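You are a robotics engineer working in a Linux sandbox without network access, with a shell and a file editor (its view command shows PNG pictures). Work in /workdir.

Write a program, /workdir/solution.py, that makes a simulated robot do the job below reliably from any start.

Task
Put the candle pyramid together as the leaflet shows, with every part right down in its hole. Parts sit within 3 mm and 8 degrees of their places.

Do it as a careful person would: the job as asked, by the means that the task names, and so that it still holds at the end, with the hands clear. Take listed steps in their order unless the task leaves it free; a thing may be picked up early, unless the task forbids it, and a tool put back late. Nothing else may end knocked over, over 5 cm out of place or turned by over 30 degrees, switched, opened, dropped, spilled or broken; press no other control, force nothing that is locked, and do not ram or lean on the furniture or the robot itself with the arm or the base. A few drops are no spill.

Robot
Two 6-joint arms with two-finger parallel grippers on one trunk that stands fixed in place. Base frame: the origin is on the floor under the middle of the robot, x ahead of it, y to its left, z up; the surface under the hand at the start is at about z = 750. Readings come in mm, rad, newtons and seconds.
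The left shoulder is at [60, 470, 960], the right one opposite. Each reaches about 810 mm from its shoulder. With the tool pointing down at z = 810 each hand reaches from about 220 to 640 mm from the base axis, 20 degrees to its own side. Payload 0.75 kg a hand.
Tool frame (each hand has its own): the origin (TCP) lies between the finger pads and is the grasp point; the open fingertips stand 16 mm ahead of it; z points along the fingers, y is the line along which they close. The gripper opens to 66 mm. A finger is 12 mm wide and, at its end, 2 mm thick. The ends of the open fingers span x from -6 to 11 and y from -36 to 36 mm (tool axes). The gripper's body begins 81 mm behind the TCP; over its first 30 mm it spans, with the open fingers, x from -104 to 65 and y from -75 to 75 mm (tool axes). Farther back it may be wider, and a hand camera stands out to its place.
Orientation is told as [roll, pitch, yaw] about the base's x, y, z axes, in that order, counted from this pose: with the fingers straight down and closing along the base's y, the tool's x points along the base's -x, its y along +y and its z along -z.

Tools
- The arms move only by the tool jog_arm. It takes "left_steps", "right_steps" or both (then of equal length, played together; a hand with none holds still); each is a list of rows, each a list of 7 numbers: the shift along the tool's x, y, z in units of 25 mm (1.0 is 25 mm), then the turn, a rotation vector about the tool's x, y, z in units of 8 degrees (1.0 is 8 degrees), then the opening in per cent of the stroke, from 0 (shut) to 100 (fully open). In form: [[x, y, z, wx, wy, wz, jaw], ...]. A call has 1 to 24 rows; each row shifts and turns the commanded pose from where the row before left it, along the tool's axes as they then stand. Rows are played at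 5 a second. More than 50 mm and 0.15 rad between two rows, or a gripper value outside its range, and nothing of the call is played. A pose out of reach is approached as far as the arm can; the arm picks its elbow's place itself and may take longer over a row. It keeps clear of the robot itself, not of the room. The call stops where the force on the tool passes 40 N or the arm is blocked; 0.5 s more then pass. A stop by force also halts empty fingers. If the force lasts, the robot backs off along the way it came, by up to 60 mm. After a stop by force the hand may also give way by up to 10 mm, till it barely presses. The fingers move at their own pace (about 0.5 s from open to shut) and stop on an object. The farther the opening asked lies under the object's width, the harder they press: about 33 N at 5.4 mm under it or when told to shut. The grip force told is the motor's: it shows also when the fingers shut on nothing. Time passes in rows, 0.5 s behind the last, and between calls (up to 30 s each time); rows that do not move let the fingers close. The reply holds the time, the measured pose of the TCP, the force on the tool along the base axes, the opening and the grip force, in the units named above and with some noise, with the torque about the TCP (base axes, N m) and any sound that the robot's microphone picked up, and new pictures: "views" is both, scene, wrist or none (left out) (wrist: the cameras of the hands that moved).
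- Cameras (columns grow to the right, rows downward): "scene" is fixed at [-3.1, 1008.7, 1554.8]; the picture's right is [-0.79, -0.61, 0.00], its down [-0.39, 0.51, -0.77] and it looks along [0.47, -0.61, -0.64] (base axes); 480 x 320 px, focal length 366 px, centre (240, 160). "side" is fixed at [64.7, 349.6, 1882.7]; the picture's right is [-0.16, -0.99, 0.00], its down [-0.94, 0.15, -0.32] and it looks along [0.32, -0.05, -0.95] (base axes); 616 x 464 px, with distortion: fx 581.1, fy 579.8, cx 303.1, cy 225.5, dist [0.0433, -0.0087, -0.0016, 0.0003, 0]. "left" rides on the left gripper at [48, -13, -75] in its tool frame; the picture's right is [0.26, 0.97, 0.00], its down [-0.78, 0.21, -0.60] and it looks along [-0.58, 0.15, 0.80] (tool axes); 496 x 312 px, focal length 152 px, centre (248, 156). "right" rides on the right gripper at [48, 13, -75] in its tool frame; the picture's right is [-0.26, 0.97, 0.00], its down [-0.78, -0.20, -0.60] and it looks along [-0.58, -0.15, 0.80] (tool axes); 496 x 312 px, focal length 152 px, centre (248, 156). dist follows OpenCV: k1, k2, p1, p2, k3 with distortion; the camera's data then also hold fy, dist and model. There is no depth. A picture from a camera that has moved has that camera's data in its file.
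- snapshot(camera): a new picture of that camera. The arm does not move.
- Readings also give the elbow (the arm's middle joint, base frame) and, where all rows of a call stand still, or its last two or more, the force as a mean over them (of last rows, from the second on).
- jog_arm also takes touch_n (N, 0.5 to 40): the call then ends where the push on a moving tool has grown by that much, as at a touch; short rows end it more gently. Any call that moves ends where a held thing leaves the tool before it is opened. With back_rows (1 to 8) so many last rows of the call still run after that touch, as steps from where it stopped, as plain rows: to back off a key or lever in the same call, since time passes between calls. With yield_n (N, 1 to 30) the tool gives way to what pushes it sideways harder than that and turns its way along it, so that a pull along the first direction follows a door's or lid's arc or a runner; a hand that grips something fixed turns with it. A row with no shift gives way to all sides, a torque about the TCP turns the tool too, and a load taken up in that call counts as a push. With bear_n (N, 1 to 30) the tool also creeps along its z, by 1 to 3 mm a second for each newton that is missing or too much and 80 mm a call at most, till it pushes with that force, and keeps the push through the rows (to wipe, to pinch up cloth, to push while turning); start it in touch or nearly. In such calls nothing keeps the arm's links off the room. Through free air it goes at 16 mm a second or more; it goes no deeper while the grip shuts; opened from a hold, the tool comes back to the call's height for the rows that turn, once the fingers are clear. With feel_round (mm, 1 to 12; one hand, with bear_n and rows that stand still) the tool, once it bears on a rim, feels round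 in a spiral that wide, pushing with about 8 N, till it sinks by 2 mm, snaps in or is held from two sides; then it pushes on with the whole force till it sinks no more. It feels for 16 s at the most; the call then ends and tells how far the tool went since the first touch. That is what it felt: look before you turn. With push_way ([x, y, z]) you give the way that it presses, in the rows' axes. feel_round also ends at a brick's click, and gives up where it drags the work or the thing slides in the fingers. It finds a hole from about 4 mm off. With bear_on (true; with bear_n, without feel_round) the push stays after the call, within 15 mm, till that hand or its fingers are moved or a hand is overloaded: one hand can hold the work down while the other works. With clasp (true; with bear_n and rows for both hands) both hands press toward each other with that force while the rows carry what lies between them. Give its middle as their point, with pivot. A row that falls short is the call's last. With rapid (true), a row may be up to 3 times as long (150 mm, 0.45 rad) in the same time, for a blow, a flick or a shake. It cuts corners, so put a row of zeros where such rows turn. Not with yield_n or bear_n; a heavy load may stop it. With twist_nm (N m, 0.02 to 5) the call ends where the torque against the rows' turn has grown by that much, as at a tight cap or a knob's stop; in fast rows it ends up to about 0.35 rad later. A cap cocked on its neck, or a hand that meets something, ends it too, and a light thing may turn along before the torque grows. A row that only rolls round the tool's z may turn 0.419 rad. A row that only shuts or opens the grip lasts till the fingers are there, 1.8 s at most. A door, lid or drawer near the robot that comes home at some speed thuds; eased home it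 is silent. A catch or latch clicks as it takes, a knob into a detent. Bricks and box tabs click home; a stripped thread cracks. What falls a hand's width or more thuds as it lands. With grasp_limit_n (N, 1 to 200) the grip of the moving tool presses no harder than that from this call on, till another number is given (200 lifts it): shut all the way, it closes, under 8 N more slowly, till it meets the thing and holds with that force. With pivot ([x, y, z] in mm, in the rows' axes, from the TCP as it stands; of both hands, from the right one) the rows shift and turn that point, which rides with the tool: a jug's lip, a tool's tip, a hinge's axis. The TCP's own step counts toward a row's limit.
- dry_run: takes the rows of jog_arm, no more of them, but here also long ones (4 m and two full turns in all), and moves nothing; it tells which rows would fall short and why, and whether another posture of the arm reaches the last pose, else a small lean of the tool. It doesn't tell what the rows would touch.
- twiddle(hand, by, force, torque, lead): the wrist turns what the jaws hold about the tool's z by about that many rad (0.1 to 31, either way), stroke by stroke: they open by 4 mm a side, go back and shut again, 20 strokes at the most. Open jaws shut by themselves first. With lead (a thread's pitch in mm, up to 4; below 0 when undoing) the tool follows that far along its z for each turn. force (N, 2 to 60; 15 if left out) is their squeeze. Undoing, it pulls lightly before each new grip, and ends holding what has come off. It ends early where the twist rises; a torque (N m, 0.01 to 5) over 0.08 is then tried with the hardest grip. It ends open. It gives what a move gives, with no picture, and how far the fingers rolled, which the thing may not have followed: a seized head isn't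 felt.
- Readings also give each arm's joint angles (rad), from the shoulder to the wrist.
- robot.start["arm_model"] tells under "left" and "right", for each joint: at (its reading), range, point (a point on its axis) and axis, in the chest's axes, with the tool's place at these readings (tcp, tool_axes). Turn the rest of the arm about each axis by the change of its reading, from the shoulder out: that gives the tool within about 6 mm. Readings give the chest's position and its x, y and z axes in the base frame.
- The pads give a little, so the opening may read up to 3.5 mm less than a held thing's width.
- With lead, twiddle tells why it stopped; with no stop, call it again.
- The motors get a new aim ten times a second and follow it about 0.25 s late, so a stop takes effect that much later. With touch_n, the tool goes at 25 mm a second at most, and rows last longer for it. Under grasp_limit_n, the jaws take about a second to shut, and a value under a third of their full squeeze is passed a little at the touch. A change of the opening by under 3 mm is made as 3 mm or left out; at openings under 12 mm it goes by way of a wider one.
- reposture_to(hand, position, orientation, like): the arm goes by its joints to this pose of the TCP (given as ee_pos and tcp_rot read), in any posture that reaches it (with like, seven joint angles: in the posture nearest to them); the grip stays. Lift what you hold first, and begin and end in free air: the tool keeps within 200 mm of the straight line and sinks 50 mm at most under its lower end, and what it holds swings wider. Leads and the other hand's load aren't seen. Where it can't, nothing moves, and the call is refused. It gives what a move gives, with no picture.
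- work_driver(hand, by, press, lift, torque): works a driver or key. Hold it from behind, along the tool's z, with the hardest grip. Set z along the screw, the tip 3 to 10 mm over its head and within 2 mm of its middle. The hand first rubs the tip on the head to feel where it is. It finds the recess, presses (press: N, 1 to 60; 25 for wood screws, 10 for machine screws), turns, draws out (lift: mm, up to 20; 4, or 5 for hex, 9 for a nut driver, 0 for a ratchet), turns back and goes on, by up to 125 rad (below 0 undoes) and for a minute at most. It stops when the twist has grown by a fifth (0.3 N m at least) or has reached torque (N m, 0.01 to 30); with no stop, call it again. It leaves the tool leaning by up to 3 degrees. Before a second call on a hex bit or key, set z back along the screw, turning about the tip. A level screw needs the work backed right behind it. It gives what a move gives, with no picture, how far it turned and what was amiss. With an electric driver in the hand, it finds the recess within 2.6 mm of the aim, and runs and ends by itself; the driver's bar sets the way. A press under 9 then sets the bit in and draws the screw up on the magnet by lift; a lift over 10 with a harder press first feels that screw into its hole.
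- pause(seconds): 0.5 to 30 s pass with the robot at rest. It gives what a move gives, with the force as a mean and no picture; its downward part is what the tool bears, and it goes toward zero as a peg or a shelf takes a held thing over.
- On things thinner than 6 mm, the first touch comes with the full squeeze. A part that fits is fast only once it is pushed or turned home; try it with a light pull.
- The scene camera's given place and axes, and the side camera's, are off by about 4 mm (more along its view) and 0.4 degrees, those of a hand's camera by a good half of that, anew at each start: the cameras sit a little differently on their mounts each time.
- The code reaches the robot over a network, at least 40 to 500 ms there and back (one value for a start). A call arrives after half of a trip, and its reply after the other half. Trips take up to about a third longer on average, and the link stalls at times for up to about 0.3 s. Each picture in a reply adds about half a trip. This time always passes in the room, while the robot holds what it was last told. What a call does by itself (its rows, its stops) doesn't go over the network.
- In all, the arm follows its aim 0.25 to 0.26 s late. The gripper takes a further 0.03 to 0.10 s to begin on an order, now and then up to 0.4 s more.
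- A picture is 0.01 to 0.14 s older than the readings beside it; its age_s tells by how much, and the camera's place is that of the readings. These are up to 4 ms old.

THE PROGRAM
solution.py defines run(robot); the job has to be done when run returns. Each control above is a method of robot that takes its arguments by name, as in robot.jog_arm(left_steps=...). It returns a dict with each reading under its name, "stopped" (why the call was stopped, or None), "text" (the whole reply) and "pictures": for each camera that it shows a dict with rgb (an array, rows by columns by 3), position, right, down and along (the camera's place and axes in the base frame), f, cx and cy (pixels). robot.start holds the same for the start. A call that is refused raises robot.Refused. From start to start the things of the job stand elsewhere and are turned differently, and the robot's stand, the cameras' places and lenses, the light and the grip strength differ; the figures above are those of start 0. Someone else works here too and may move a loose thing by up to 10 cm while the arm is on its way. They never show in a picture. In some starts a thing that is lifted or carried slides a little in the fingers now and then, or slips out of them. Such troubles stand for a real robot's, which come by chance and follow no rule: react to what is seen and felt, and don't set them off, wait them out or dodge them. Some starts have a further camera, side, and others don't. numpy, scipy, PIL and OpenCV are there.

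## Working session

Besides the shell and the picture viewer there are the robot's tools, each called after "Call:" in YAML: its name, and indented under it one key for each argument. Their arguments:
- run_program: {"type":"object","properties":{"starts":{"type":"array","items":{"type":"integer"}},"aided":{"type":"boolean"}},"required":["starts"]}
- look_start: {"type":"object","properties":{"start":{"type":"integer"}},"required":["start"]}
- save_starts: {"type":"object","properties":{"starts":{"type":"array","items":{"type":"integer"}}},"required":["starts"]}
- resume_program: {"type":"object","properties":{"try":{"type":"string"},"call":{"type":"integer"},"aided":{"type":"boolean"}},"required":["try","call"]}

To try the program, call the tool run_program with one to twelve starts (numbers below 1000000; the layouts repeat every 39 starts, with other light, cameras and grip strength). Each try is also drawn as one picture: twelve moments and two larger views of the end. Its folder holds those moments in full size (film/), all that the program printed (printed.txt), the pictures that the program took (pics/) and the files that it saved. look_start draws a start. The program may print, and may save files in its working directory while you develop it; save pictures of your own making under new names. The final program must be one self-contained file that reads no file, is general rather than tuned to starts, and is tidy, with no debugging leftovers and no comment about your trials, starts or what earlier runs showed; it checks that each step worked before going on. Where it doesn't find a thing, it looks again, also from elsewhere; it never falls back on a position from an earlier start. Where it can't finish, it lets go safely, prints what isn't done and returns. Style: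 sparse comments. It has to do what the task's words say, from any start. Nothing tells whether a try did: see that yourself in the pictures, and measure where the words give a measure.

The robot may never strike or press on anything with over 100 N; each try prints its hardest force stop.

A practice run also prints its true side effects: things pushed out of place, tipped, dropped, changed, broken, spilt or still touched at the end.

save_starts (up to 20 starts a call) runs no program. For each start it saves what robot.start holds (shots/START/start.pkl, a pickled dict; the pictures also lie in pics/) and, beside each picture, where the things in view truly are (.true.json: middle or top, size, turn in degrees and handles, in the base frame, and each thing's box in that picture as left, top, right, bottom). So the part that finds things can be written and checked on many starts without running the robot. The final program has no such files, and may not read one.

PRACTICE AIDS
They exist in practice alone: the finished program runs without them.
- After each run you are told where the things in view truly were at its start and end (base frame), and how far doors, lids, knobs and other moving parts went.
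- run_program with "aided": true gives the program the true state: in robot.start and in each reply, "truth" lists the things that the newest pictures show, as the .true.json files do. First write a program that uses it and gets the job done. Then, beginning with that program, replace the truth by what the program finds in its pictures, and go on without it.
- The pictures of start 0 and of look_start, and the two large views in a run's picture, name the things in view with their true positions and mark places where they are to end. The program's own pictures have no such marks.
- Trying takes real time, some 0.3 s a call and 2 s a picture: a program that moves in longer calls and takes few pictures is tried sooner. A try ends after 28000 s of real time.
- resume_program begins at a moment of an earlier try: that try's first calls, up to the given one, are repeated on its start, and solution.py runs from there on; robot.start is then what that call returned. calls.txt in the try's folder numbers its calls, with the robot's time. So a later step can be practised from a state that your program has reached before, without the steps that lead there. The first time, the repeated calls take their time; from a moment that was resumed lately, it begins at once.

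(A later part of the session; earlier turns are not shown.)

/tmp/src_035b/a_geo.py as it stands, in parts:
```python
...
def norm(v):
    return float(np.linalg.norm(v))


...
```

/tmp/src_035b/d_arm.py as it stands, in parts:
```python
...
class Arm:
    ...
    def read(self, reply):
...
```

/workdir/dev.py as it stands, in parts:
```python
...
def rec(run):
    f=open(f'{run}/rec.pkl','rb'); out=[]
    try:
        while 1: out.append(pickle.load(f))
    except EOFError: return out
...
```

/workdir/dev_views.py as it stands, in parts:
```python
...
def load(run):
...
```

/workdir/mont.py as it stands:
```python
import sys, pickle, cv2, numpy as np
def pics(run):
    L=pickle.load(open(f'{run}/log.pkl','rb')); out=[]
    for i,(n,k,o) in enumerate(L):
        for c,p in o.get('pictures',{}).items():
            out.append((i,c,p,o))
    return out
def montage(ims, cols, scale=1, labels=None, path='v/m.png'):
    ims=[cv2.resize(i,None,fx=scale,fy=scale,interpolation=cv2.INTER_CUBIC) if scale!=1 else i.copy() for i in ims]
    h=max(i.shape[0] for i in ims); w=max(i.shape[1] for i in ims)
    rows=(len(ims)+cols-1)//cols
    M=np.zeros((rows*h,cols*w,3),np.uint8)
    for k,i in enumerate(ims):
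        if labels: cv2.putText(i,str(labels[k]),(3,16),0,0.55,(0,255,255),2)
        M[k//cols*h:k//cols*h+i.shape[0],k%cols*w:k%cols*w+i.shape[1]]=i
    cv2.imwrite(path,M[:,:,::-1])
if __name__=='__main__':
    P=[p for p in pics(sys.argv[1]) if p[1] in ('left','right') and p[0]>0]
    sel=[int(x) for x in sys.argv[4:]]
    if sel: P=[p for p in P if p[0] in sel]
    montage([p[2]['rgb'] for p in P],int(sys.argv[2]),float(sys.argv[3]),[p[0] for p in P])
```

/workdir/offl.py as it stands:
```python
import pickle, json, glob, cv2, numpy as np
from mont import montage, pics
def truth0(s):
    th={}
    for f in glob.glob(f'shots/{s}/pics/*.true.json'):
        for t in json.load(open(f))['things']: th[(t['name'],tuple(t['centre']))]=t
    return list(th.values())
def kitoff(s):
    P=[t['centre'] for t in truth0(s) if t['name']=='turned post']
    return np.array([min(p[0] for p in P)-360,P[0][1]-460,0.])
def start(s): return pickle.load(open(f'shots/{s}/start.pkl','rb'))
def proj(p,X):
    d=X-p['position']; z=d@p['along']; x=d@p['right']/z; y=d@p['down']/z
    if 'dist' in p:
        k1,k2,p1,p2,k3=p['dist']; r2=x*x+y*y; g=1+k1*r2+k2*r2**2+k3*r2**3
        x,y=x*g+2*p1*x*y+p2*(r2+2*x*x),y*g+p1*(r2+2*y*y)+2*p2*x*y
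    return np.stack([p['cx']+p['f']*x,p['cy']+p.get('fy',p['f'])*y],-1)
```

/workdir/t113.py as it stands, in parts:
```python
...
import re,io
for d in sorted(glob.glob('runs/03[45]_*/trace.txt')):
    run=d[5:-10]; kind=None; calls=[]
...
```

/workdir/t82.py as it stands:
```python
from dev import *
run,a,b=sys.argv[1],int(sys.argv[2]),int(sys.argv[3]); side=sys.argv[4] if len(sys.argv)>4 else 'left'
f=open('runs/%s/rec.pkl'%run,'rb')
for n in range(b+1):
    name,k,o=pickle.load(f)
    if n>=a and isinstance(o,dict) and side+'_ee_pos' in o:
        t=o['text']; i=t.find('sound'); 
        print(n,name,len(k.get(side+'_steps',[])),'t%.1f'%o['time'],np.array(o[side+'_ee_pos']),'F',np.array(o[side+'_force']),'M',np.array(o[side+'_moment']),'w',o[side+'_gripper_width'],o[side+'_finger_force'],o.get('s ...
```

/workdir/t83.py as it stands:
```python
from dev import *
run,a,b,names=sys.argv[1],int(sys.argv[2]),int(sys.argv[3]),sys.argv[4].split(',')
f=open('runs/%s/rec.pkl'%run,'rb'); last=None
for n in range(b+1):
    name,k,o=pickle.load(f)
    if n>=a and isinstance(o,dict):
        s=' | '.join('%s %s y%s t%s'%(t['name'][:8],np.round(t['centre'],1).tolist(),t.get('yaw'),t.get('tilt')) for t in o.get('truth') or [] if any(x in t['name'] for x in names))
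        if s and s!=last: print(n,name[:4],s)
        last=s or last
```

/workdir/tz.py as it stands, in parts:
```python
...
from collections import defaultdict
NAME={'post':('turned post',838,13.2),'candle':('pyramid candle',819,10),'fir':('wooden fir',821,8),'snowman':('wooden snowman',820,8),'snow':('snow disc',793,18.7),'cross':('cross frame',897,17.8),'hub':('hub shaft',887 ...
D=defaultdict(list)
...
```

```bash
cd /workdir && RAW=1 python show.py 038_start193 "225,228" 2 && python t83.py 038_start193 222 230 base,disc,fir,snowm | cut -c1-260; grep -n "thud\|heard" runs/038_start193/printed.txt | head; cat src/e_cell.py
```

```text
222 snap snow dis [524.0, 240.0, 793.0] y-71.0 t0 | wooden f [536.0, 209.0, 821.0] y-47.0 t0 | wooden s [513.0, 272.0, 820.0] y127.0 t0
226 jog_ snow dis [525.0, 242.0, 793.0] y-69.0 t0 | wooden f [537.0, 210.0, 821.0] y-41.0 t1 | wooden s [512.0, 273.0, 820.0] y126.0 t2
227 jog_ snow dis [528.0, 242.0, 793.0] y-70.0 t0 | wooden f [539.0, 210.0, 821.0] y-41.0 t0 | wooden s [516.0, 274.0, 820.0] y128.0 t0


# ---------------------------------------------------------------- the robot in its room

MAT_HEIGHT, LEAFLET_AT = 762.0, 127.0
KIT, BASE = kit_shape(), base_shape()
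ROOM = Shape().box(TABLE, (-265, 135), (-560, 520), (-40, -12), edges=False).box(
    OTHER, (0, 6), (-232, 197), (-10, 300), pose((LEAFLET_AT, 0, -2), rot(Y * 22 * DEG)), edges=False).done()

STAND = Shape().box(OTHER, (-250, 172), (-620, 620), (-260, -126), edges=False).lathe(
    OTHER, [(85, -126), (85, 30)], (60, 470, 0)).lathe(OTHER, [(85, -126), (85, 30)], (60, -470, 0)).done()


class Trouble(Exception):
    pass


class Lost(Trouble):
    """A part isn't where it was believed to be."""

    def __init__(self, part):
        super().__init__('the %s is not where it was' % part.kind.name)
        self.part = part


class Part:
    """A part that lies loose on the kit, hangs in an arm's hand or sits in its seat."""

    def __init__(self, kind, T, cov, on):
        self.kind, self.node, self.tries, self.moves = kind, Node(None, None, kind.shape), 0, 0
        self.right_way_round = 2.5
        self.rest(T, cov, on)

    def world(self):
        return self.node.world() if self.arm is None else self.arm.hand() @ self.node.T

    def rest(self, T, cov, on, seat=None):
        self.node.T, self.node.parent = inv(on.world()) @ T, on
        self.cov, self.arm, self.seat = cov, None, seat

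    def hang(self, arm, T, cov):
        self.node.T, self.node.parent = T, arm.node
        self.cov, self.arm, self.seat = cov, arm, None


class Seat:
    """A place for a part on the kit or on another part.

    `gates` are the heights over it where the part meets a rim, `drop` is the height at which it is let go, and
    `turn` is how far the hub has to be turned first to bring a slot here."""

    def __init__(self, T, gates, on, final=False, drop=0.0, turn=0.0):
        self.T, self.gates, self.on, self.final, self.drop, self.turn = T, gates, on, final, drop, turn
        self.cost = drop / 3 + (1 + abs(turn) * 0.8 if turn else 0)

    def world(self):
        return self.on.world() @ self.T


class Cell:
    def __init__(self, robot):
        self.robot, self.parts, self.hazards, self.failed, self.mats = robot, [], [], [], {}
        self.left, self.right = self.arms = Arm(robot, 'left'), Arm(robot, 'right')
        self.kit, self.room = Node(np.eye(4), None, KIT), Node(np.eye(4), None, ROOM)
        self.base = Node(np.eye(4), self.kit, BASE)
        self.fixtures = [self.kit, self.base]
        self.stand = Node(pose(robot.start['chest position']), None, STAND)
        self.fixed = {name: Node(camera_pose(p)) for name, p in robot.start['pictures'].items()
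                      if name not in ('left', 'right')}

    def other(self, arm):
        return self.right if arm is self.left else self.left

    def held(self, arm):
        return next((part for part in self.parts if part.arm is arm), None)

    def riders(self, part):
        return [p for p in self.parts if p.node.parent is part.node]

    def forget(self, part):
        for rider in self.riders(part):
            rider.rest(rider.world(), rider.cov, self.kit)
        self.parts = [p for p in self.parts if p is not part]

    def call(self, name, **arguments):
        try:
            reply = getattr(self.robot, name)(**arguments)
        except self.robot.Refused as error:
            self.left.in_step = self.right.in_step = False
            raise Trouble('refused: %s' % error)
        if 'left_ee_pos' in reply:
            for arm in self.arms:
                arm.read(reply)
        return reply

    def play(self, arm, aims, **options):
        """Sends a row for each aim, given as joint angles. Tells whether all were played."""
        rows, T, ahead = [], arm.fk(arm.aim), list(aims)
        while ahead:
            step = inv(T) @ arm.fk(ahead[0])
            shift, turn = step[:3, 3], rotvec(step[:3, :3])
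            if norm(shift) > 48 or norm(turn) > 0.14 or np.abs(ahead[0] - arm.aim).max() > 0.15:
                ahead.insert(0, (arm.aim + ahead[0]) / 2)
            else:
                rows.append([*(shift / 25).tolist(), *(turn / (8 * DEG)).tolist(), arm.opening])
                T, arm.aim = arm.fk(ahead[0]), ahead.pop(0)
        for k in range(0, len(rows), 24):
            reply = self.call('jog_arm', **{arm.side + '_steps': rows[k:k + 24]}, **options)
            arm.in_step = not reply['stopped'] and 'out of reach' not in reply['text']
            if self.held(arm) and arm.width < 1.2:
                raise Lost(self.held(arm))
            if not arm.in_step:
                return False
        return True

    def resync(self, arm):
        """Sets the commanded pose, which is unknown at first and after a stop, to where the arm rests."""
        aim = arm.q - arm.lags(arm.q).mean(0)
        T = arm.fk(aim)
        R = T[:3, :3] @ np.diag([-1.0, 1, -1])
        turn = [math.atan2(R[2, 1], R[2, 2]), -math.asin(R[2, 0]), math.atan2(R[1, 0], R[0, 0])]
        self.call('reposture_to', hand=arm.side, position=T[:3, 3].tolist(), orientation=turn,
                  like=np.insert(aim * arm.signs, 2, 0).tolist())
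        arm.aim, arm.in_step = aim, True

    def follow(self, arm, path, **options):
        """Takes the joints through these readings, leading each by its friction, and leaves them slack there."""
        if not arm.in_step:
            self.resync(arm)
        aims, last, way = [], arm.q, np.zeros(6)
        for q in path:
            moving = np.abs(q - last) > 0.05 * DEG
            way, last = np.where(moving, np.sign(q - last), way), np.where(moving, q, last)
            down, up = arm.lags(q)
            aims.append(q - (down + up) / 2 + way * (down - up) / 2)
        far = np.abs(path[-1] - arm.q) > 1.5 * DEG
        done = self.play(arm, aims + [aims[-1], path[-1] - (down + up) / 2], **options)
        if done and np.abs(arm.q - path[-1]).max() < 1.2 * DEG:
            arm.lag += 0.15 * np.array([way < 0, way > 0]) * far * (arm.q - path[-1])
            arm.lag = np.clip(arm.lag, LAG - LAG_RANGE, LAG + LAG_RANGE)
        return done

    def settle(self, arm, goal, tolerance, point, loose=np.zeros(3)):
        """Frees the sticking joints with short kicks till a point on the tool is in place; `loose` matters less."""
        J, extra = arm.jacobian(goal, point), np.zeros(6)
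        J = np.vstack([(np.eye(3) - 0.75 * np.outer(loose, loose)) @ J[:3], 35 * J[3:]])
        choices = [np.array(c, bool) for c in itertools.product((0, 1), repeat=6) if 0 < sum(c) <= 5]
        for _ in range(8):
            miss = goal - arm.q
            if norm(J[:3] @ miss) < tolerance and norm(J[3:] @ miss) < max(tolerance / 2, 0.4):
                return
            best = min(choices, key=lambda chosen: self._remainder(J, miss, chosen)[1] ** 2 + 0.07 * chosen.sum()
                       + ((J * chosen * 0.06 * DEG) ** 2).sum())
            step = self._remainder(J, miss, best)[0]
            down, up = arm.lags(arm.q)
            rest, way = arm.q - (down + up) / 2, np.sign(step)
            kick, before = way * ((down - up) / 2 + extra) + step, arm.q
            if not self.play(arm, [rest + kick, rest + kick, rest + step]):
                raise Trouble('the %s arm is held up' % arm.side)
            extra = np.where(best, np.where((arm.q - before) * way < 0.3 * np.abs(step), extra + 0.08 * DEG, 0), extra)

    @staticmethod
    def _remainder(J, miss, chosen):
        step = np.zeros(6)
        A = J[:, chosen]
        step[chosen] = np.linalg.solve(A.T @ A + 100 * np.eye(chosen.sum()), A.T @ J @ miss)
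        return step, norm(J @ (miss - step))

    def grip(self, arm, width, **options):
        arm.opening = float(np.clip(width / 0.66, 0, 100))
        self.call('jog_arm', **{arm.side + '_steps': [[0] * 6 + [arm.opening]] * 3}, **options)

    def mat(self, name, picture):
        if name not in self.mats:
            colour = mat_colour(picture['rgb'])
            if colour is None:
                return next(iter(self.mats.values()), np.array([85.0, 115, 85]))
            self.mats[name] = colour
        return self.mats[name]

    def calibrate(self):
        """Finds how each hand camera sits, from its view of the fingers at several openings."""
        cameras, views = [Node(arm.mount, Node(np.eye(4))) for arm in self.arms], ([], [])
        for opening in (22, 55, 100):
            rows = [[0] * 6 + [opening]] * 4
            pictures = self.call('jog_arm', left_steps=rows, right_steps=rows, views='wrist')['pictures']
            for arm, camera, seen in zip(self.arms, cameras, views):
                picture, fingers = pictures[arm.side], finger_nodes(camera.parent, arm.width)
                seen.append(View(picture, camera, self.mat(arm.side, picture), fingers, camera.parent))
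        for arm, camera, seen in zip(self.arms, cameras, views):
            fingers = [b for view in seen for b in view.bodies]
            align(seen, fingers, camera, spread(2.5, 0.1))
            fit(seen, fingers, {camera: (arm.mount, spread(2.5, 0.12))}, ROUGH[1:] + FINE)
            arm.mount = camera.T

    def stage(self):
        """Fresh nodes for the hands as they stand, and all that a camera may see."""
        bodies = [*self.fixtures, self.room, self.stand]
        for arm in self.arms:
            arm.node = Node(arm.hand())
            bodies += finger_nodes(arm.node, arm.width) + [Node(T, None, LINK) for T in arm.links()]
            arm.body = Node(np.eye(4), arm.node, PALM)
            bodies.append(arm.body)
        for part in self.parts:
            if part.arm:
                part.node.parent = part.arm.node
        return bodies + [part.node for part in self.parts]

    def dress(self, views):
        """Brings earlier views up to date with the parts that are known now."""
        shapes = [kind.shape for kind in KINDS]
        for view in views:
            view.bodies = [b for b in view.bodies if b.shape not in shapes] + [p.node for p in self.parts if not p.arm]
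        return views

    def search_kit(self, views):
        """Matches the kit's plan against the fixed cameras' pictures, laid flat on the table."""
        cell, half = 5.0, 110
        x, y = np.mgrid[-400:1400:cell, -900:1300:cell]
        floor = np.stack([x, y, np.full(x.shape, MAT_HEIGHT)], -1)
        green, brown = np.zeros((2, *x.shape), np.float32)
        for view in views:
            uv, depth = view.project(floor)
            seen = view.inside(uv) & (depth > 0)
            mat, wood = view.lookup(MAT, uv), np.maximum(view.lookup(RACK, uv), view.lookup(BOARD, uv))
            green += seen * (mat - 0.7 * view.lookup(TABLE, uv))
            brown += seen * wood
        u, v = np.mgrid[-half:half + 1, -half:half + 1] * cell
        eye = np.array([0, 0, 2e4])
        rays = unit(np.stack([u, v, 0 * u], -1).reshape(-1, 3) - eye)
        plan = cast([(KIT, np.eye(4)), (BASE, self.base.T)], eye, rays)[1].reshape(u.shape)
        rim = cv2.dilate((plan != OTHER).astype(np.uint8), np.ones((13, 13))) & (plan == OTHER)
        plans = (plan == MAT) - 2.0 * rim, 3.0 * ((plan == RACK) | (plan == BOARD))
        best = -np.inf
        for turn in range(0, 360, 3):
            warp = cv2.getRotationMatrix2D((half, half), turn, 1)
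            score = sum(cv2.matchTemplate(seen, cv2.warpAffine(p.astype(np.float32), warp, p.shape), cv2.TM_CCORR)
                        for seen, p in zip((green, brown), plans))
            if score.max() > best:
                best, (i, j) = score.max(), np.unravel_index(score.argmax(), score.shape)
                self.kit.T = pose(floor[i + half, j + half], rot(Z * turn * DEG))

    def find_kit(self):
        views = self.overview()
        self.search_kit(views)
        align(views, self.fixtures, self.kit, sliding(10, 2))
        priors = {self.kit: (self.kit.T, sliding(10, 2)), **{v.camera: (v.camera.T, spread(5, 0.5)) for v in views}}
        fit(views, self.fixtures, priors, ROUGH + FINE)
        self.room.T = self.kit.T
        return support(views, self.fixtures)[0] > 0.4

    def follow_kit(self, views):
        """Finds the kit again after it has been shifted."""
        align(views, self.fixtures, self.kit, sliding(6, 3))
        fit(views, self.fixtures, {self.kit: (self.kit.T, sliding(6, 3))}, ROUGH + FINE)

    def search_base(self, views):
        """Tries places all over the mat for the pyramid's base, which stands loose on it."""
        before, found = self.base.T, []
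        places = np.array(list(itertools.product(range(-130, 131, 5), range(-130, 131, 5), [0])))
        rings = [(BOARD, np.c_[polygon(75, 20) + polygon(95, 28), np.full(48, BOARD_TOP)]),
                 (MAT, np.c_[polygon(122, 32), np.zeros(32)])]
        score = sum(view.lookup(colour, view.project(apply(self.kit.T, places[:, None] + ring))[0]).sum(1)
                    for view in views for colour, ring in rings)
        for turn in range(-45, 45, 10):
            self.base.T = pose(places[score.argmax()], rot(Z * turn * DEG) @ before[:3, :3])
            fit(views, [self.base], {self.base: (self.base.T, sliding(6, 6))}, ROUGH[2:] + FINE)
            found.append((support(views, [self.base])[0], turn, self.base.T))
        self.base.T = max(found)[2]

    def check_kit(self):
        """Tells whether the kit and the base still stand where they did, and finds them if not."""
        views, same = self.overview(), True
        for node, searches in ((self.kit, (self.search_kit, self.follow_kit)), (self.base, (self.search_base,))):
            before, score = node.T, support(views, [node])[0]
            for search in searches:
                search(views)
            if support(views, [node])[0] < max(score + 0.15, 0.45):
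                node.T = before
            else:
                same = False
                for arm in self.arms:
                    arm.lose_bearings()
        return same

    def overview(self):
        pictures = {name: self.call('snapshot', camera=name)['pictures'][name] for name in self.fixed}
        bodies = self.stage()
        return [View(p, self.fixed[name], self.mat(name, p), list(bodies)) for name, p in pictures.items()]

    def look(self, arm, pressed=False):
        """Takes the hand's picture and finds the hand's true place against the kit; a pressed one teaches nothing."""
        picture = self.call('snapshot', camera=arm.side)['pictures'][arm.side]
        bodies = [body for body in self.stage() if body is not arm.body]
        view = View(picture, Node(arm.mount, arm.node), self.mat(arm.side, picture), bodies, arm.node)
        mean, cov = arm.belief()
        cov = cov + pressed * spread(2, 0.6)
        vague, base, tried = np.trace(cov[3:, 3:]) > (1.2 * DEG) ** 2, self.base.T, []
        for handicap, astray, pushed in ((0, 0, False), (0.02, 1, False), (0.08, 0, True), (0.04, 4, False)):
            arm.node.T, self.base.T = mean, base
            drift = sliding(8, 4) if pushed else sliding(0.4 + 0.4 * pressed, 0.2)
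            if vague or astray:
                align([view], self.fixtures, arm.node, cov + spread(5, 0.7) * astray, 900)
            if pushed:
                fit([view], [self.kit], {arm.node: (mean, cov)}, ROUGH[2:] + FINE[:2])
                align([view], [self.base], self.base, drift)
            found = fit([view], self.fixtures, {arm.node: (mean, cov), self.base: (base, drift)}, ROUGH[1:] + FINE)
            score, count = support([view], self.fixtures)
            tried.append((score - handicap, handicap, score, count, arm.node.T, self.base.T, found[arm.node]))
            if all(good > 0.58 or n < 25 for good, n in (support([view], [node]) for node in self.fixtures)):
                break
        view.score, count, T, self.base.T, doubt = max(tried)[2:]
        view.sure = view.score > 0.55 and count > 28
        arm.node.T, self.base.T = (T, self.base.T) if view.sure else (mean, base)
        if view.sure and not pressed:
            arm.learn(T, doubt)
        return view
```

View /workdir/v/m.png

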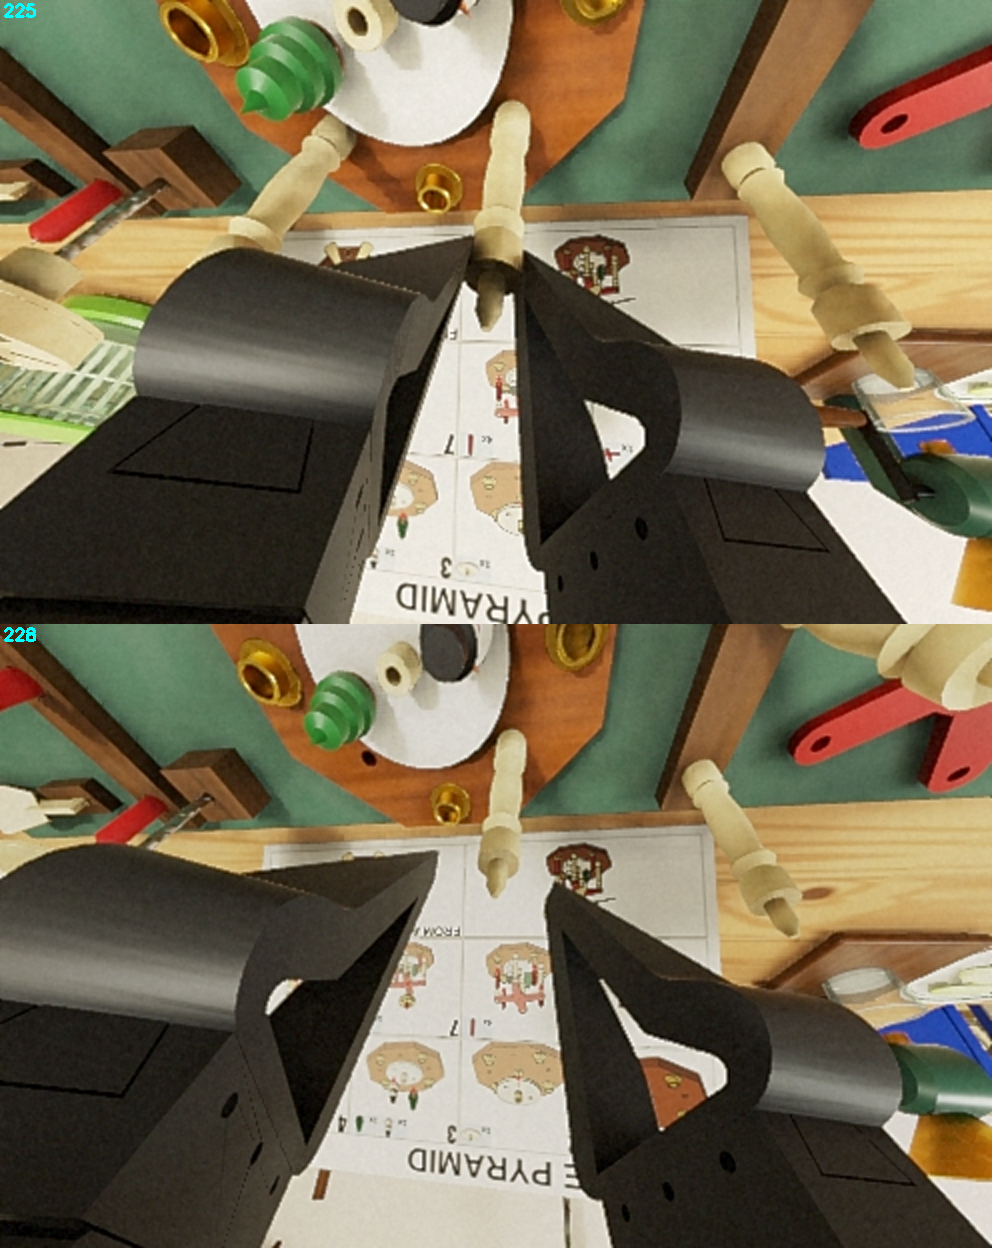

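```bash
cd /workdir && cat > t110.py <<'E'
from dev import *
import glob,sys
for run in sorted(sum((glob.glob('runs/%s_*'%p) for p in sys.argv[1].split(',')),[])):
    if not os.path.exists(run+'/rec.pkl'): continue
    tr=[l.split(None,1) for l in open(run+'/trace.txt') if l.strip() and l.split()[0].isdigit()]
    marks=[]
    for i,(n,s) in enumerate(tr):
        if s.startswith('square'):
            j=i+1; last=None
            while j<len(tr) and tr[j][1].lstrip().startswith('P '): last=tr[j]; j+=1
            if last: marks.append((int(last[0]),last[1].strip(),j-i-1))
    f=open(run+'/rec.pkl','rb'); rec=[]
    while 1:
        try: name,k,o=pickle.load(f)
        except Exception: break
        rec.append((name,[t for t in (o.get('truth') or [])] if isinstance(o,dict) else [], o.get('text','') if isinstance(o,dict) else ''))
        if marks and len(rec)>marks[-1][0]+8: break
    for n,s,cnt in marks:
        m=n
        while m<len(rec) and rec[m][0]!='jog_arm' or m<=n: m+=1
        def posts(i): return [t for t in rec[i][1] if 'post' in t['name']]
        a=posts(n)
        out=[]
        for b in (posts(m),posts(m+1)):
            if len(a)!=len(b): out.append('?'); continue
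            out.append('%4.0f/%3.0f'%(max(np.linalg.norm(np.subtract(x['centre'],y['centre'])) for x,y in zip(a,b)),max(abs((x['yaw']-y['yaw']+180)%360-180) for x,y in zip(a,b))))
        big=any(o!='?' and (float(o.split('/')[0])>2.5 or float(o.split('/')[1])>8) for o in out)
        print(run[5:],n,cnt,s[:40],out,'<<<' if big else '')
E
python t110.py 034,035,038 > /tmp/o110.txt; grep -c . /tmp/o110.txt; grep '<<<' /tmp/o110.txt; grep -v '<<<' /tmp/o110.txt | awk 'NR%6==0'
```

```text
141
035_start134 279 3 P [0.1,0.1,2.6] t 0.3 s 0.85 off [0.3,0. ['   3/  0', '   3/  0'] <<<
035_start137 275 1 P [0.9,-0.4,2.5] t 0.2 s 0.87 ['   2/  0', '   3/  0'] <<<
035_start177 214 1 P [0.3,-0.2,8.4] t 0.2 s 0.83 ['   9/  0', '   9/  0'] <<<
038_start171 189 1 P [-0.2,0,1.2] t 0.1 s 0.78 ['   3/  0', '   3/  0'] <<<
038_start185 364 1 P [-0.1,0.2,0.1] t 0.3 s 0.88 ['   7/ 36', ' 151/111'] <<<
038_start187 327 1 P [0.4,0.4,0] t 0.2 s 0.89 ['   6/ 28', '  20/ 51'] <<<
038_start193 225 1 P [0.6,0.2,-0.3] t 0.3 s 0.9 ['   6/ 74', '1441/ 86'] <<<
038_start193 329 1 P [-0.1,0.1,1.3] t 0.1 s 0.89 ['   3/  0', '   3/  0'] <<<
034_start119 267 3 P [0.6,0.1,0.9] t 0.4 s 0.84 off [1.1,0. ['   1/  0', '   1/  0'] 
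034_start120 363 1 P [0.2,0.1,1.1] t 0.2 s 0.9 ['   2/  0', '   2/  0'] 
034_start123 337 1 P [0.4,0,0.9] t 0.3 s 0.75 ['   1/  0', '   1/  0'] 
034_start124 376 1 P [0.2,0,0.4] t 0.1 s 0.89 ['   1/  0', '   1/  0'] 
034_start127 232 1 P [0.2,-0.5,0.4] t 0.1 s 0.76 ['   1/  0', '   1/  0'] 
034_start128 371 1 P [-0.2,0,-0.3] t 0.2 s 0.79 ['   1/  0', '   1/  0'] 
034_start143 324 1 P [0.2,-0.1,0.1] t 0.2 s 0.88 ['   1/  0', '   1/  0'] 
035_start135 206 3 P [2.2,-0.9,-0.7] t 1.2 s 0.71 off [0.2, ['   1/  0', '   1/  0'] 
035_start136 263 1 P [0,0,0.1] t 0.3 s 0.87 ['   0/  0', '   1/  0'] 
035_start140 252 1 P [0.4,-0.2,-0.1] t 0.3 s 0.89 ['   1/  0', '   1/  0'] 
035_start141 429 3 P [0.1,-0.1,0.2] t 0.1 s 0.91 off [0.1,0 ['   1/  0', '   1/  0'] 
035_start145 241 1 P [-0.1,0.1,0.4] t 0.2 s 0.91 ['   1/  0', '   1/  0'] 
035_start147 351 1 P [-0.2,0.2,0.6] t 0.1 s 0.8 ['   1/  0', '   2/  0'] 
035_start153 294 3 P [0.1,0,0.5] t 0.4 s 0.91 off [0.2,0] ['   0/  0', '   0/  0'] 
038_start159 196 2 P [-0.1,0.2,0.8] t 0 s 0.87 off [0.4,-0. ['   1/  0', '   1/  0'] 
038_start168 370 1 P [0,-0.1,-0.5] t 0 s 0.87 ['   1/  0', '   1/  0'] 
038_start171 239 3 P [0.4,0.2,2.1] t 0.5 s 0.77 off [0.5,0. ['   0/  0', '   0/  0'] 
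038_start174 360 1 P [-0.1,0.2,0.1] t 0 s 0.9 ['   1/  0', '   1/  0'] 
038_start180 281 1 P [-0.1,0,-0.5] t 0.3 s 0.89 ['   1/  0', '   1/  0'] 
038_start182 387 1 P [0.4,-0.3,0.6] t 0 s 0.85 ['   1/  0', '   1/  0'] 
038_start187 440 1 P [-0.4,-0.1,0.4] t 0 s 0.91 ['   0/  0', '   0/  0'] 
038_start194 363 1 P [-0.1,-0.1,0] t 0.1 s 0.83 ['   0/  1', '   0/  1'] 
```

```bash
cd /workdir && for a in "038_start185 357 370" "038_start187 320 334"; do set -- $a; echo == $1; awk -v a=$2 -v b=$3 '$1>=a-14 && $1<=b' runs/$1/trace.txt | cut -c1-120; python t82.py $1 $2 $3 | cut -c1-150; python t83.py $1 $2 $3 post,disc,fir | sed 's/turned p //g; s/\.0//g' | cut -c1-250; done
```

```text
== 038_start185
350  o [-1.3,0.1,18.7] t 0.6 s 0.89
359  o [0,-0.4,19.7] t 0.9 s 0.88
361  P [-0.1,0.4,10.8] t 0.1 s 0.88
363  sunk [-0.7,0,0.2]
363  square
364  P [-0.1,0.2,0.1] t 0.3 s 0.88
367  seated post [-0.4,-0.7,0] t 0.4 s 0.82
367 == take post l [75,170,5] tilt 0 g [0,118] 20 tool 20 c 0 t 525 wall 990 170 base [-2.4,-3.2]
357 jog_arm 3 t515.1 [477.5 190.1 915.4] F [ 0.2 -0.6  0.1] M [-0.02 -0.03  0.  ] w 15.0 33.2 None []
358 jog_arm 3 t516.3 [477.1 190.1 915.3] F [ 0.1  0.2 -1.4] M [ 0.03 -0.07 -0.03] w 15.0 32.9 None []
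360 jog_arm 5 t518.1 [476.9 190.3 906.3] F [ 0.9 -0.9 -0.3] M [-0.03  0.05 -0.02] w 15.0 33.1 None []
362 jog_arm 4 t519.9 [476.2 190.4 900.9] F [ 0.1  1.  -1.1] M [ 0.01 -0.01  0.02] w 15.0 32.8 None []
363 jog_arm 4 t521.3 [476.6 190.2 895.9] F [ 0.6 -0.3 -0.8] M [0.   0.05 0.  ] w 15.0 32.5 None []
365 jog_arm 3 t522.9 [476.7 190.3 896.1] F [-0.5  0.6 -0.6] M [-0.03 -0.05 -0.02] w 38.1 0.1 None []
366 jog_arm 9 t525.3 [464.2 197.3 934.1] F [ 0.3  0.3 -0.2] M [0.04 0.02 0.01] w 38.1 0.2 None []
368 reposture_to 0 t527.2 [464.3 197.2 934.3] F [-0.3  0.4 -0.4] M [-0.03  0.    0.02] w 38.1 0.1 None []
369 jog_arm 17 t531.3 [587.6 413.4 960.1] F [ 0.3 -0.3 -0.6] M [ 0.01 -0.02  0.02] w 38.1 0.0 None []
357 jog_ snow dis [525, 240, 793] y84 t0 | wooden f [522, 206, 821] y-4 t0 | [573, 288, 838] y-99 t0 | [573, 192, 838] y-109 t0 | [478, 192, 858] y-110 t1 | [600, 410, 838] y-90 t0
358 jog_ snow dis [525, 240, 793] y84 t0 | wooden f [522, 206, 821] y-4 t0 | [573, 288, 838] y-99 t0 | [573, 192, 838] y-109 t0 | [478, 191, 858] y-110 t1 | [600, 410, 838] y-90 t0
360 jog_ snow dis [525, 240, 793] y84 t0 | wooden f [522, 206, 821] y-4 t0 | [573, 288, 838] y-99 t0 | [573, 192, 838] y-109 t0 | [477, 193, 849] y-110 t0 | [600, 410, 838] y-90 t0
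362 jog_ snow dis [525, 240, 793] y84 t0 | wooden f [522, 206, 821] y-4 t0 | [573, 288, 838] y-99 t0 | [573, 192, 838] y-109 t0 | [476, 192, 844] y-110 t1 | [600, 410, 838] y-90 t0
363 jog_ snow dis [525, 240, 793] y84 t0 | wooden f [522, 206, 821] y-4 t0 | [573, 288, 838] y-99 t0 | [573, 192, 838] y-109 t0 | [476, 192, 839] y-110 t1 | [600, 410, 838] y-90 t0
365 jog_ snow dis [528, 236, 794] y85 t1 | wooden f [527, 201, 822] y0 t4 | [577, 284, 839] y-88 t1 | [577, 186, 840] y-73 t3 | [475, 190, 839] y-99 t2 | [600, 410, 838] y-90 t0
366 jog_ snow dis [523, 237, 793] y81 t0 | wooden f [517, 203, 821] y-4 t1 | [551, 146, 790] y150 t90 | [625, 194, 790] y-50 t92 | [468, 191, 839] y-103 t3 | [600, 410, 838] y-90 t0
367 snap snow dis [522, 236, 793] y81 t0 | wooden f [517, 203, 821] y-4 t0 | [552, 146, 790] y151 t90 | [626, 192, 791] y155 t92 | [474, 195, 841] y-122 t4 | [600, 410, 838] y-90 t0
368 repo snow dis [522, 232, 793] y83 t0 | wooden f [561, 230, 808] y-67 t102 | [560, 141, 790] y149 t90 | [637, 182, 770] y169 t90 | [563, 160, 805] y-108 t74 | [600, 410, 838] y-90 t0
== 038_start187
307  o [-1.1,-1.4,19] t 0.5 s 0.86
316  o [0,-0.7,19.7] t 0.6 s 0.87
322  o [0.2,0.1,20] t 0.5 s 0.88
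324  P [0.3,-0.1,10.7] t 0.2 s 0.88
326  sunk [-0.2,0.8,-0.1]
326  square
327  P [0.4,0.4,0] t 0.2 s 0.89
330  doubt post [3.5,-1.3,4.8] t 3 s 0.58
334 ! NOT SEATED post [-1.5,-0.1,-1] t 11.6 s 0.61
334 ! TROUBLE the post is not right down in step>advance>carry_out
320 jog_arm 3 t501.4 [572.2 283.6 915.4] F [ 0.8 -1.   0.1] M [-0.03 -0.05  0.  ] w 15.1 33.5 None []
321 jog_arm 3 t502.6 [572.  283.7 915.4] F [-1.   0.8 -0.6] M [-0.01 -0.03  0.02] w 15.1 33.2 None []
323 jog_arm 5 t504.6 [571.9 283.6 905.8] F [ 1.2 -1.  -0.3] M [0.05 0.12 0.  ] w 15.1 33.2 None []
325 jog_arm 4 t506.4 [571.5 284.2 899.7] F [ 0.7 -0.9 -0.4] M [-0.01  0.    0.  ] w 15.1 33.0 None []
326 jog_arm 4 t508.1 [571.3 284.2 895.3] F [-0.3 -0.7  0.3] M [ 0.02  0.02 -0.02] w 15.1 32.7 None []
328 jog_arm 3 t509.9 [571.4 283.9 895.4] F [ 1.2 -0.7 -0.1] M [0.01 0.02 0.  ] w 38.2 0.4 None []
329 jog_arm 9 t512.3 [558.1 288.7 933.2] F [-0.2  0.9 -1.2] M [ 0.03 -0.01  0.01] w 38.2 0.0 None []
331 reposture_to 0 t514.0 [558.4 288.6 933.4] F [ 0.5 -0.4 -0.1] M [ 0.03  0.03 -0.01] w 38.2 0.1 None []
332 jog_arm 24 t519.6 [531.1 332.2 914. ] F [0.4 0.  1.9] M [0.   0.07 0.01] w 38.2 0.1 None []
333 jog_arm 4 t521.0 [529.4 331.4 885.8] F [ 0.   0.4 -0.1] M [0.02 0.03 0.03] w 38.2 0.0 None []
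320 jog_ snow dis [524, 240, 793] y-107 t0 | wooden f [514, 208, 821] y-79 t0 | [360, 410, 838] y-90 t0 | [572, 193, 838] y-108 t0 | [573, 288, 859] y-100 t1 | [600, 410, 838] y-90 t0
323 jog_ snow dis [524, 240, 793] y-107 t0 | wooden f [514, 208, 821] y-79 t0 | [360, 410, 838] y-90 t0 | [572, 193, 838] y-108 t0 | [572, 289, 849] y-100 t0 | [600, 410, 838] y-90 t0
325 jog_ snow dis [524, 240, 793] y-107 t0 | wooden f [514, 208, 821] y-79 t0 | [360, 410, 838] y-90 t0 | [572, 193, 838] y-108 t0 | [572, 289, 843] y-100 t0 | [600, 410, 838] y-90 t0
326 jog_ snow dis [524, 240, 793] y-107 t0 | wooden f [514, 208, 821] y-79 t0 | [360, 410, 838] y-90 t0 | [572, 193, 838] y-108 t0 | [572, 289, 839] y-99 t1 | [600, 410, 838] y-90 t0
328 jog_ snow dis [522, 239, 793] y-108 t0 | wooden f [511, 206, 821] y-82 t1 | [360, 410, 838] y-90 t0 | [570, 192, 840] y-80 t1 | [572, 288, 845] y-126 t1 | [600, 410, 838] y-90 t0
329 jog_ snow dis [524, 236, 793] y-109 t0 | wooden f [513, 204, 821] y-84 t0 | [360, 410, 838] y-90 t0 | [570, 187, 838] y-57 t0 | [588, 278, 845] y-141 t14 | [600, 410, 838] y-90 t0
```

```bash
cd /workdir && cat src/b_parts.py | sed -n 1,180p
```

```text
# ---------------------------------------------------------------- the kit (mm; origin under the middle of the base)

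BOARD_TOP, POST_AT, CUP_AT, PEG_AT, SLOT_AT = 19.8, 48.0, 83.1, 34.0, 22.1
MAT_X, MAT_Y = (-234.4, 112.7), (-458.0, 416.6)
QUARTERS = np.arange(4) * math.pi / 2


def kit_shape():
    s = Shape(4.0).box(MAT, MAT_X, MAT_Y, (-2, 0))
    racks = [(-45.5, 169.8, 144.5, 15.1, 19.8), (-45.7, -245, 144.5, 15, 15.9), (64.5, -175.1, 19.9, 19.9, 29.8),
             (-170.2, -135.2, 20.1, 20.1, 19.6), (-193, 15.2, 12.6, 35.2, 8.1)]
    racks += [(-185 + 89.5 * i, 262.6, 12, 21.9, 14.8) for i in range(2)]
    racks += [(-185 + 84.7 * i, -322.8, 12, 21.9, 14.8) for i in range(4)]
    for x, y, a, b, h in racks:
        s.box(RACK, (x - a, x + a), (y - b, y + b), (0, h))
    return s.done()


def base_shape():
    s = Shape(3.0).prism(BOARD, polygon(110.2, 8, math.pi / 8), 0, BOARD_TOP)
    for a in QUARTERS:
        cup = apply(spin(a), (CUP_AT, 0, 0))
        s.hole(apply(spin(a), (POST_AT, POST_AT, BOARD_TOP)), 5.0)
        s.lathe(BRASS, [(14.9, BOARD_TOP), (14.9, 23), (9.9, 23), (9.9, 33.9)], cup).hole(cup + 33.9 * Z, 7.2)
    return s.lathe(BRASS, [(11.1, BOARD_TOP), (11.1, 25.1)]).hole((0, 0, 25.1), 3.0).done()


def post_shape():
    return Shape().lathe(CREAM, [
        (4, 0), (5, 3), (5, 15), (9.1, 15), (9.1, 28.5), (6, 33), (9.2, 38), (7.6, 42.5), (7.5, 97), (9.2, 100),
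        (6, 105.5), (9.1, 110), (9.1, 124), (4.1, 124), (4.1, 135.5), (1.5, 142.5)]).done()


def candle_shape():
    return Shape().lathe(RED, [(5.1, 0), (6.9, 4), (6.9, 65.2), (2.1, 70.3)]).done()


def fir_shape():
    s = Shape().lathe(CREAM, [(3, 0), (4, 2), (4, 8)]).lathe(BOARD, [(11.2, 8), (11.2, 11.8), (3.8, 11.8), (3.8, 16.6)])
    return s.lathe(GREEN, [(13.2, 16.6), (13.2, 25), (10.8, 27), (10.8, 37.7), (7.7, 40), (7.7, 51.7), (2.6, 54),
                           (0.5, 64.5)]).done()


def snowman_shape():
    s = Shape().lathe(WHITE, [(3, 0), (4, 2), (4, 8), (9.6, 8), (13.6, 14.2), (13.6, 23.7), (8.7, 32.4), (10.4, 36.8),
                              (10.4, 43.3), (7, 48)])
    return s.lathe(BLACK, [(10.6, 48), (10.6, 49.6), (7.2, 49.6), (7.2, 62.4)]).done()


def disc_shape():
    s = Shape(3.0).lathe(STEEL, [(1, 0), (2.6, 5), (2.6, 19)]).lathe(WHITE, [(50.8, 19), (50.8, 27.3)])
    s.lathe(CREAM, [(7.9, 27.3), (7.9, 49)]).hole((0, 0, 49), 3.1)
    return s.hole((PEG_AT, 0, 27.3), 3.8).hole((-PEG_AT, 0, 27.3), 3.8).done()


def cross_shape():
    s = Shape()
    end = [(67.8 + 12.2 * math.cos(a), 12.2 * math.sin(a)) for a in np.linspace(-1, 1, 9) * math.pi / 2]
    for a in (1, 3):
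        s.prism(RED, end + [(-x, y) for x, y in end], 0, 10.5, spin(a * math.pi / 4))
    s.lathe(RED, [(24, 0), (24, 10.5)]).hole((0, 0, 10.5), 3.3)
    for a in QUARTERS:
        s.hole(apply(spin(a), (POST_AT, POST_AT, 10.5)), 4.1)
    return s.done()


def hub_shape():
    s = Shape().lathe(STEEL, [(1, 0), (2.6, 5), (2.6, 104)])
    s.lathe(CREAM, [(9.4, 104), (9.4, 128.2), (34.1, 128.2), (34.1, 146.2)])
    s.lathe(RED, [(7.1, 146.2), (7.1, 166), (2.6, 173)])
    for k in range(6):
        s.slot((SLOT_AT - 7.1, SLOT_AT + 7.1), (-2.1, 2.1), 146.2, spin(k * math.pi / 3))
    return s.done()


def vane_shape():
    s = Shape().box(CREAM, (-7.1, 44), (-2.1, 2.1), (0, 12.6)).box(CREAM, (-7.1, 7.1), (-2.1, 2.1), (-15, 0))
    edge = [(36, 11), (92, 22.3), (98, 20.8), (102.5, 16), (104, 8)]
    return s.prism(CREAM, edge + [(x, -y) for x, y in edge], -1.4, 1.4, pose((0, 0, 6.3), rot(X * 29 * DEG))).done()


PAD = np.array([2.5, 0, 10])


def tool(heading, tilt=0.0):
    """Fingers down, then tipped by `tilt` toward `heading`; the camera is on the near side."""
    return rot(Z * heading) @ rot(-Y * tilt) @ np.diag([-1.0, 1, -1])


class Grasp:
    """The tool's pose on a part, the part's width there and how little that hold is liked.

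    `askew` is the angle by which the pads are off the faces that they close on."""

    def __init__(self, at, heading, tilt, width, cost, short=0, roll=0, askew=0):
        self.T = pose(at, rot(X * (roll + askew) * DEG) @ tool(heading, tilt * DEG)) @ pose(-PAD - short * Z)
        self.width, self.askew, self.cost = width, askew * DEG, cost + short / 4 + abs(askew) / 12


def round_grasps(*places, best=20):
    return [Grasp((0, 0, h), 0, tilt, width, cost + abs(tilt - best) / 30 + 1.5 * (tilt < 0), short)
            for h, width, cost, steepest, flattest in places for tilt in (-15, -5, 5, 15, *range(-140, 141, 10))
            for short in (0, 3.5) if steepest <= abs(tilt) <= flattest and (not short or abs(tilt) >= 40)]


class Kind:
    """A sort of part. Its origin is the tip that goes into a hole; `folds` is its symmetry, 0 if it is round."""

    def __init__(self, name, shape, count, folds, key, rests, holders, grasps):
        self.name, self.shape, self.count, self.folds, self.key = name, shape, count, folds, np.array(key, float)
        self.rests, self.holders, self.grasps = [rot(np.array(r) * DEG) for r in rests], holders, grasps
        self.points = shape.surface(4.0)[0]
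        skin, colours = shape.surface(2.0)
        pick = np.random.default_rng(0).permutation(len(skin))[:170]
        self.skin, self.colours = skin[pick], colours[pick]
        self.normals = unit(np.stack([shape.distance(self.skin + d) - shape.distance(self.skin - d)
                                      for d in 0.4 * np.eye(3)], 1))
        self.colour = np.bincount(colours).argmax()
        self.lying = next((R for R in self.rests if abs(R[2, 2]) < 0.25), None)

    def look_alikes(self, T):
        """This pose, and those that a rough look may take for it."""
        if self is CROSS and T[2, 2] < 0:
            return [T @ spin(math.pi, X, (0, 0, 5.25))]
        if self in (POST, CANDLE, SNOWMAN, FIR) and abs(T[2, 2]) < 0.7:
            return [T, T @ spin(math.pi, X, self.skin[self.colours == self.colour].mean(0) * Z)]
        at, back = apply(T, self.key), pose(-self.key)
        if self is HUB and not -0.4 < T[2, 2] < 0.4:
            return [T] + [pose(at, rot(Z * a) @ self.rests[-1]) @ back for a in self.spins()[::2]]
        if self is VANE:
            flat = pose(at, rot(Z * math.atan2(T[1, 0], T[0, 0])) @ rot(X * -29 * DEG)) @ back
            return [U @ spin(a, X, (0, 0, 6.3)) for U in (T, flat) for a in (0, math.pi)]
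        return [T]

    def spins(self):
        return np.arange(self.folds or 36) * 2 * math.pi / (self.folds or 36)


def tipped(*angles):
    return [(0, a, 0) for a in angles]


RACK_X = (-165, -85, -5, 75)
DISC = Kind('snow disc', disc_shape(), 1, 0, (0, 0, 25), tipped(0, 21, 35), [(pose((-170.2, -135, 0)), 19)],
            round_grasps((40, 15.8, 0, 0, 50), best=10))
FIR = Kind('fir', fir_shape(), 1, 0, (0, 0, 30), tipped(0, 101),
           [(pose((-192.8, 15.2 + y, -0.6)), 8) for y in (22, -22)],
           round_grasps((35.5, 21.6, 0, 0, 100), (48.5, 15.4, 0.3, 0, 100), (22, 26.4, 1, 50, 110)))
SNOWMAN = Kind('snowman', snowman_shape(), 1, 0, (0, 0, 22), tipped(0, 95), FIR.holders,
               round_grasps((44, 20.8, 0, 0, 40), (61, 14.4, 0.4, 0, 90), (20, 27.2, 1, 40, 110)))
POST = Kind('post', post_shape(), 4, 0, (0, 0, 70), tipped(0, 90), [(pose((x, 170, 4.6)), 15) for x in RACK_X],
            round_grasps((118, 18.2, 0, 0, 90), (75, 15, 0.6, 20, 110), (52, 15, 1.2, 70, 110)))
CROSS = Kind('cross frame', cross_shape(), 1, 4, (0, 0, 8), tipped(0), [], [
    Grasp(rot(Z * a) @ (r, 0, 10.5), a + heading, tilt, width, cost + abs(tilt - 5) / 30)
    for a, r, width, cost in ((0, 0, 48, 0), (math.pi / 4, 38, 24.4, 0.8)) for heading in (0, math.pi)[:1 + (r > 0)]
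    for tilt in range(-20, 51, 10)])
CANDLE = Kind('candle', candle_shape(), 4, 0, (0, 0, 40), tipped(0, 90), [(pose((x, -245, 0)), 16) for x in RACK_X],
              round_grasps((59, 13.8, 0, 0, 110), (65, 13.8, 0.6, 0, 100), (42, 13.8, 0.5, 20, 110),
                           (20, 13.8, 1, 70, 110)))
HUB = Kind('hub shaft', hub_shape(), 1, 0, (0, 0, 137), tipped(0, 78, 90, 139), [(pose((64.5, -175.1, -0.5)), 30)],
           round_grasps((159, 14.2, 0, 0, 70), (112, 18.8, 1.5, 90, 140), best=25))
VANE = Kind('vane', vane_shape(), 6, 1, (72, 0, 6), [(roll, 0, 0) for roll in (0, -29, -70, 70, 151, 180)],
            [(pose((x, y, 16.2), rot(Z * math.copysign(math.pi / 2, y)) @ rot(Y * 3.5 * DEG)), 13.6)
             for x, y in [(-185.3 + 89.6 * i, 255) for i in range(2)] + [(-185 + 84.7 * i, -315.2) for i in range(4)]],
            [Grasp((min(x, 23 - min(tilt * math.cos(heading), 0) ** 2 / 380), 0, z), heading, tilt, 4.2,
                   cost + abs(tilt - 10) / 30 + (tilt < 0))
             for x, z, cost in ((4, 12, 0), (11, 12, 0.5), (23, 10.5, 2.2)) for heading in (0, math.pi)
             for tilt in range(-50, 61, 10)])
VANE.lying = rot(Y * 10.5 * DEG) @ rot(X * -25 * DEG)
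PICKUPS = [Grasp(at, heading, tilt, width, cost + abs(tilt - 10) / 30, roll=roll, askew=askew)
           for at, width, roll, cost in (
               ((4, 0, 12), 4.2, 0, 0), ((23, 0, 10.5), 4.2, 0, 0.3), ((0, 0, -10), 4.2, 180, 0),
               ((25, 0, 3), 4.2, 180, 0.5), ((27, -3, 6.3), 12.6, 90, 0.5), ((27, 3, 6.3), 12.6, -90, 0.5),
               ((78, -8.7, 1.5), 2.8, 119, 1), ((78, 8.7, 11.1), 2.8, -61, 1))
           for heading in (0, math.pi) for tilt in range(-30, 61, 10) for askew in (0, -15, 15, -30, 30)]
FINIAL = [Grasp((0, 0, h), 0, tilt, 14.2, abs(tilt - 15) / 30 + (h - 160) / 8)
          for h in (160, 164, 167, 169) for tilt in range(-10, 51, 10)]
KINDS = DISC, CROSS, HUB, VANE, POST, SNOWMAN, FIR, CANDLE
```

```bash
cd /workdir && cat > t111.py <<'E'
from dev import *
import sys
run,a,b=sys.argv[1],int(sys.argv[2]),int(sys.argv[3])
f=open('runs/%s/rec.pkl'%run,'rb')
for n in range(b+1):
    name,k,o=pickle.load(f)
    if n>=a: print(n,name,{kk:(np.round(v,4).tolist() if kk.endswith('steps') else v) for kk,v in k.items()})
E
python t111.py 038_start193 223 227 | cut -c1-700; sed -n '222,228p' runs/038_start193/calls.txt
cat > solution.py <<'E'
import os
import numpy as np


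def show(r, tag):
    t = ' | '.join('%s y%s t%s' % (np.round(x['centre']).astype(int).tolist(), int(x['yaw']), x['tilt']) for x in r.get('truth') or []
                   if ('post' in x['name'] or 'disc' in x['name']) and x['centre'][1] < 400)
    print(tag, np.round(r['left_ee_pos'], 1), r['left_gripper_width'], r['left_finger_force'], t)


def run(robot):
    try:
        n = int(open('/tmp/counter_x').read())
    except Exception:
        n = 0
    try:
        open('/tmp/counter_x', 'w').write(str(n + 1))
    except Exception as e:
        print(e)
    print('variant', n, os.getcwd())
    def rows(w, k=3, **o):
        r = robot.jog_arm(left_steps=[[0] * 6 + [w / 0.66]] * k, **o)
        show(r, 'w%s' % w)
    rows(38.2)
    for _ in range(4):
        show(robot.pause(seconds=0.5), 'p')
E
```

```text
223 jog_arm {'left_steps': [[0.2751, 0.0059, 0.5082, 0.0352, 0.1326, -0.0435, 0.0], [0.0271, 0.1309, 0.0882, -0.0066, -0.0056, -0.0909, 0.0], [0.0, 0.0, 0.0, 0.0, 0.0, 0.0, 0.0], [-0.2507, -0.1251, -0.4009, -0.0044, -0.152, 0.096, 0.0]]}
224 jog_arm {'left_steps': [[0.0211, -0.0972, -0.0688, -0.0097, -0.0727, 0.0508, 0.0], [0.0, 0.0, 0.0, 0.0, 0.0, 0.0, 0.0], [0.0364, 0.109, 0.23, 0.0066, 0.073, -0.0546, 0.0]]}
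225 snapshot {'camera': 'left'}
226 jog_arm {'left_steps': [[0.0, 0.0, 0.0, 0.0, 0.0, 0.0, 57.8788], [0.0, 0.0, 0.0, 0.0, 0.0, 0.0, 57.8788], [0.0, 0.0, 0.0, 0.0, 0.0, 0.0, 57.8788]]}
227 jog_arm {'left_steps': [[0.0585, -0.0181, -0.4239, -0.0088, -0.0167, 0.0075, 57.8788], [0.0088, -0.014, -0.2241, 0.0028, 0.0019, 0.0035, 57.8788], [0.0088, -0.0141, -0.2241, 0.0028, 0.0019, 0.0036, 57.8788], [0.0088, -0.0142, -0.2241, 0.0029, 0.0019, 0.0037, 57.8788], [0.0087, -0.0143, -0.2241, 0.0029, 0.0019, 0.0038, 57.8788], [0.0087, -0.0144, -0.2242, 0.0029, 0.0019, 0.0039, 57.8788], [0.0087, -0.0145, -0.2242, 0.0029, 0.0019, 0.004, 57.8788], [0.0, 0.0, 0.0, 0.0, 0.0, 0.0, 57.8788], [-0.0455, 0.0144, 0.2146, -0.0009, 0.02, -0.0027, 57.8788]]}
222 317.2 s snapshot
223 318.9 s jog_arm
224 320.2 s jog_arm
225 320.4 s snapshot
226 322.1 s jog_arm
227 324.7 s jog_arm
228 324.9 s snapshot
```

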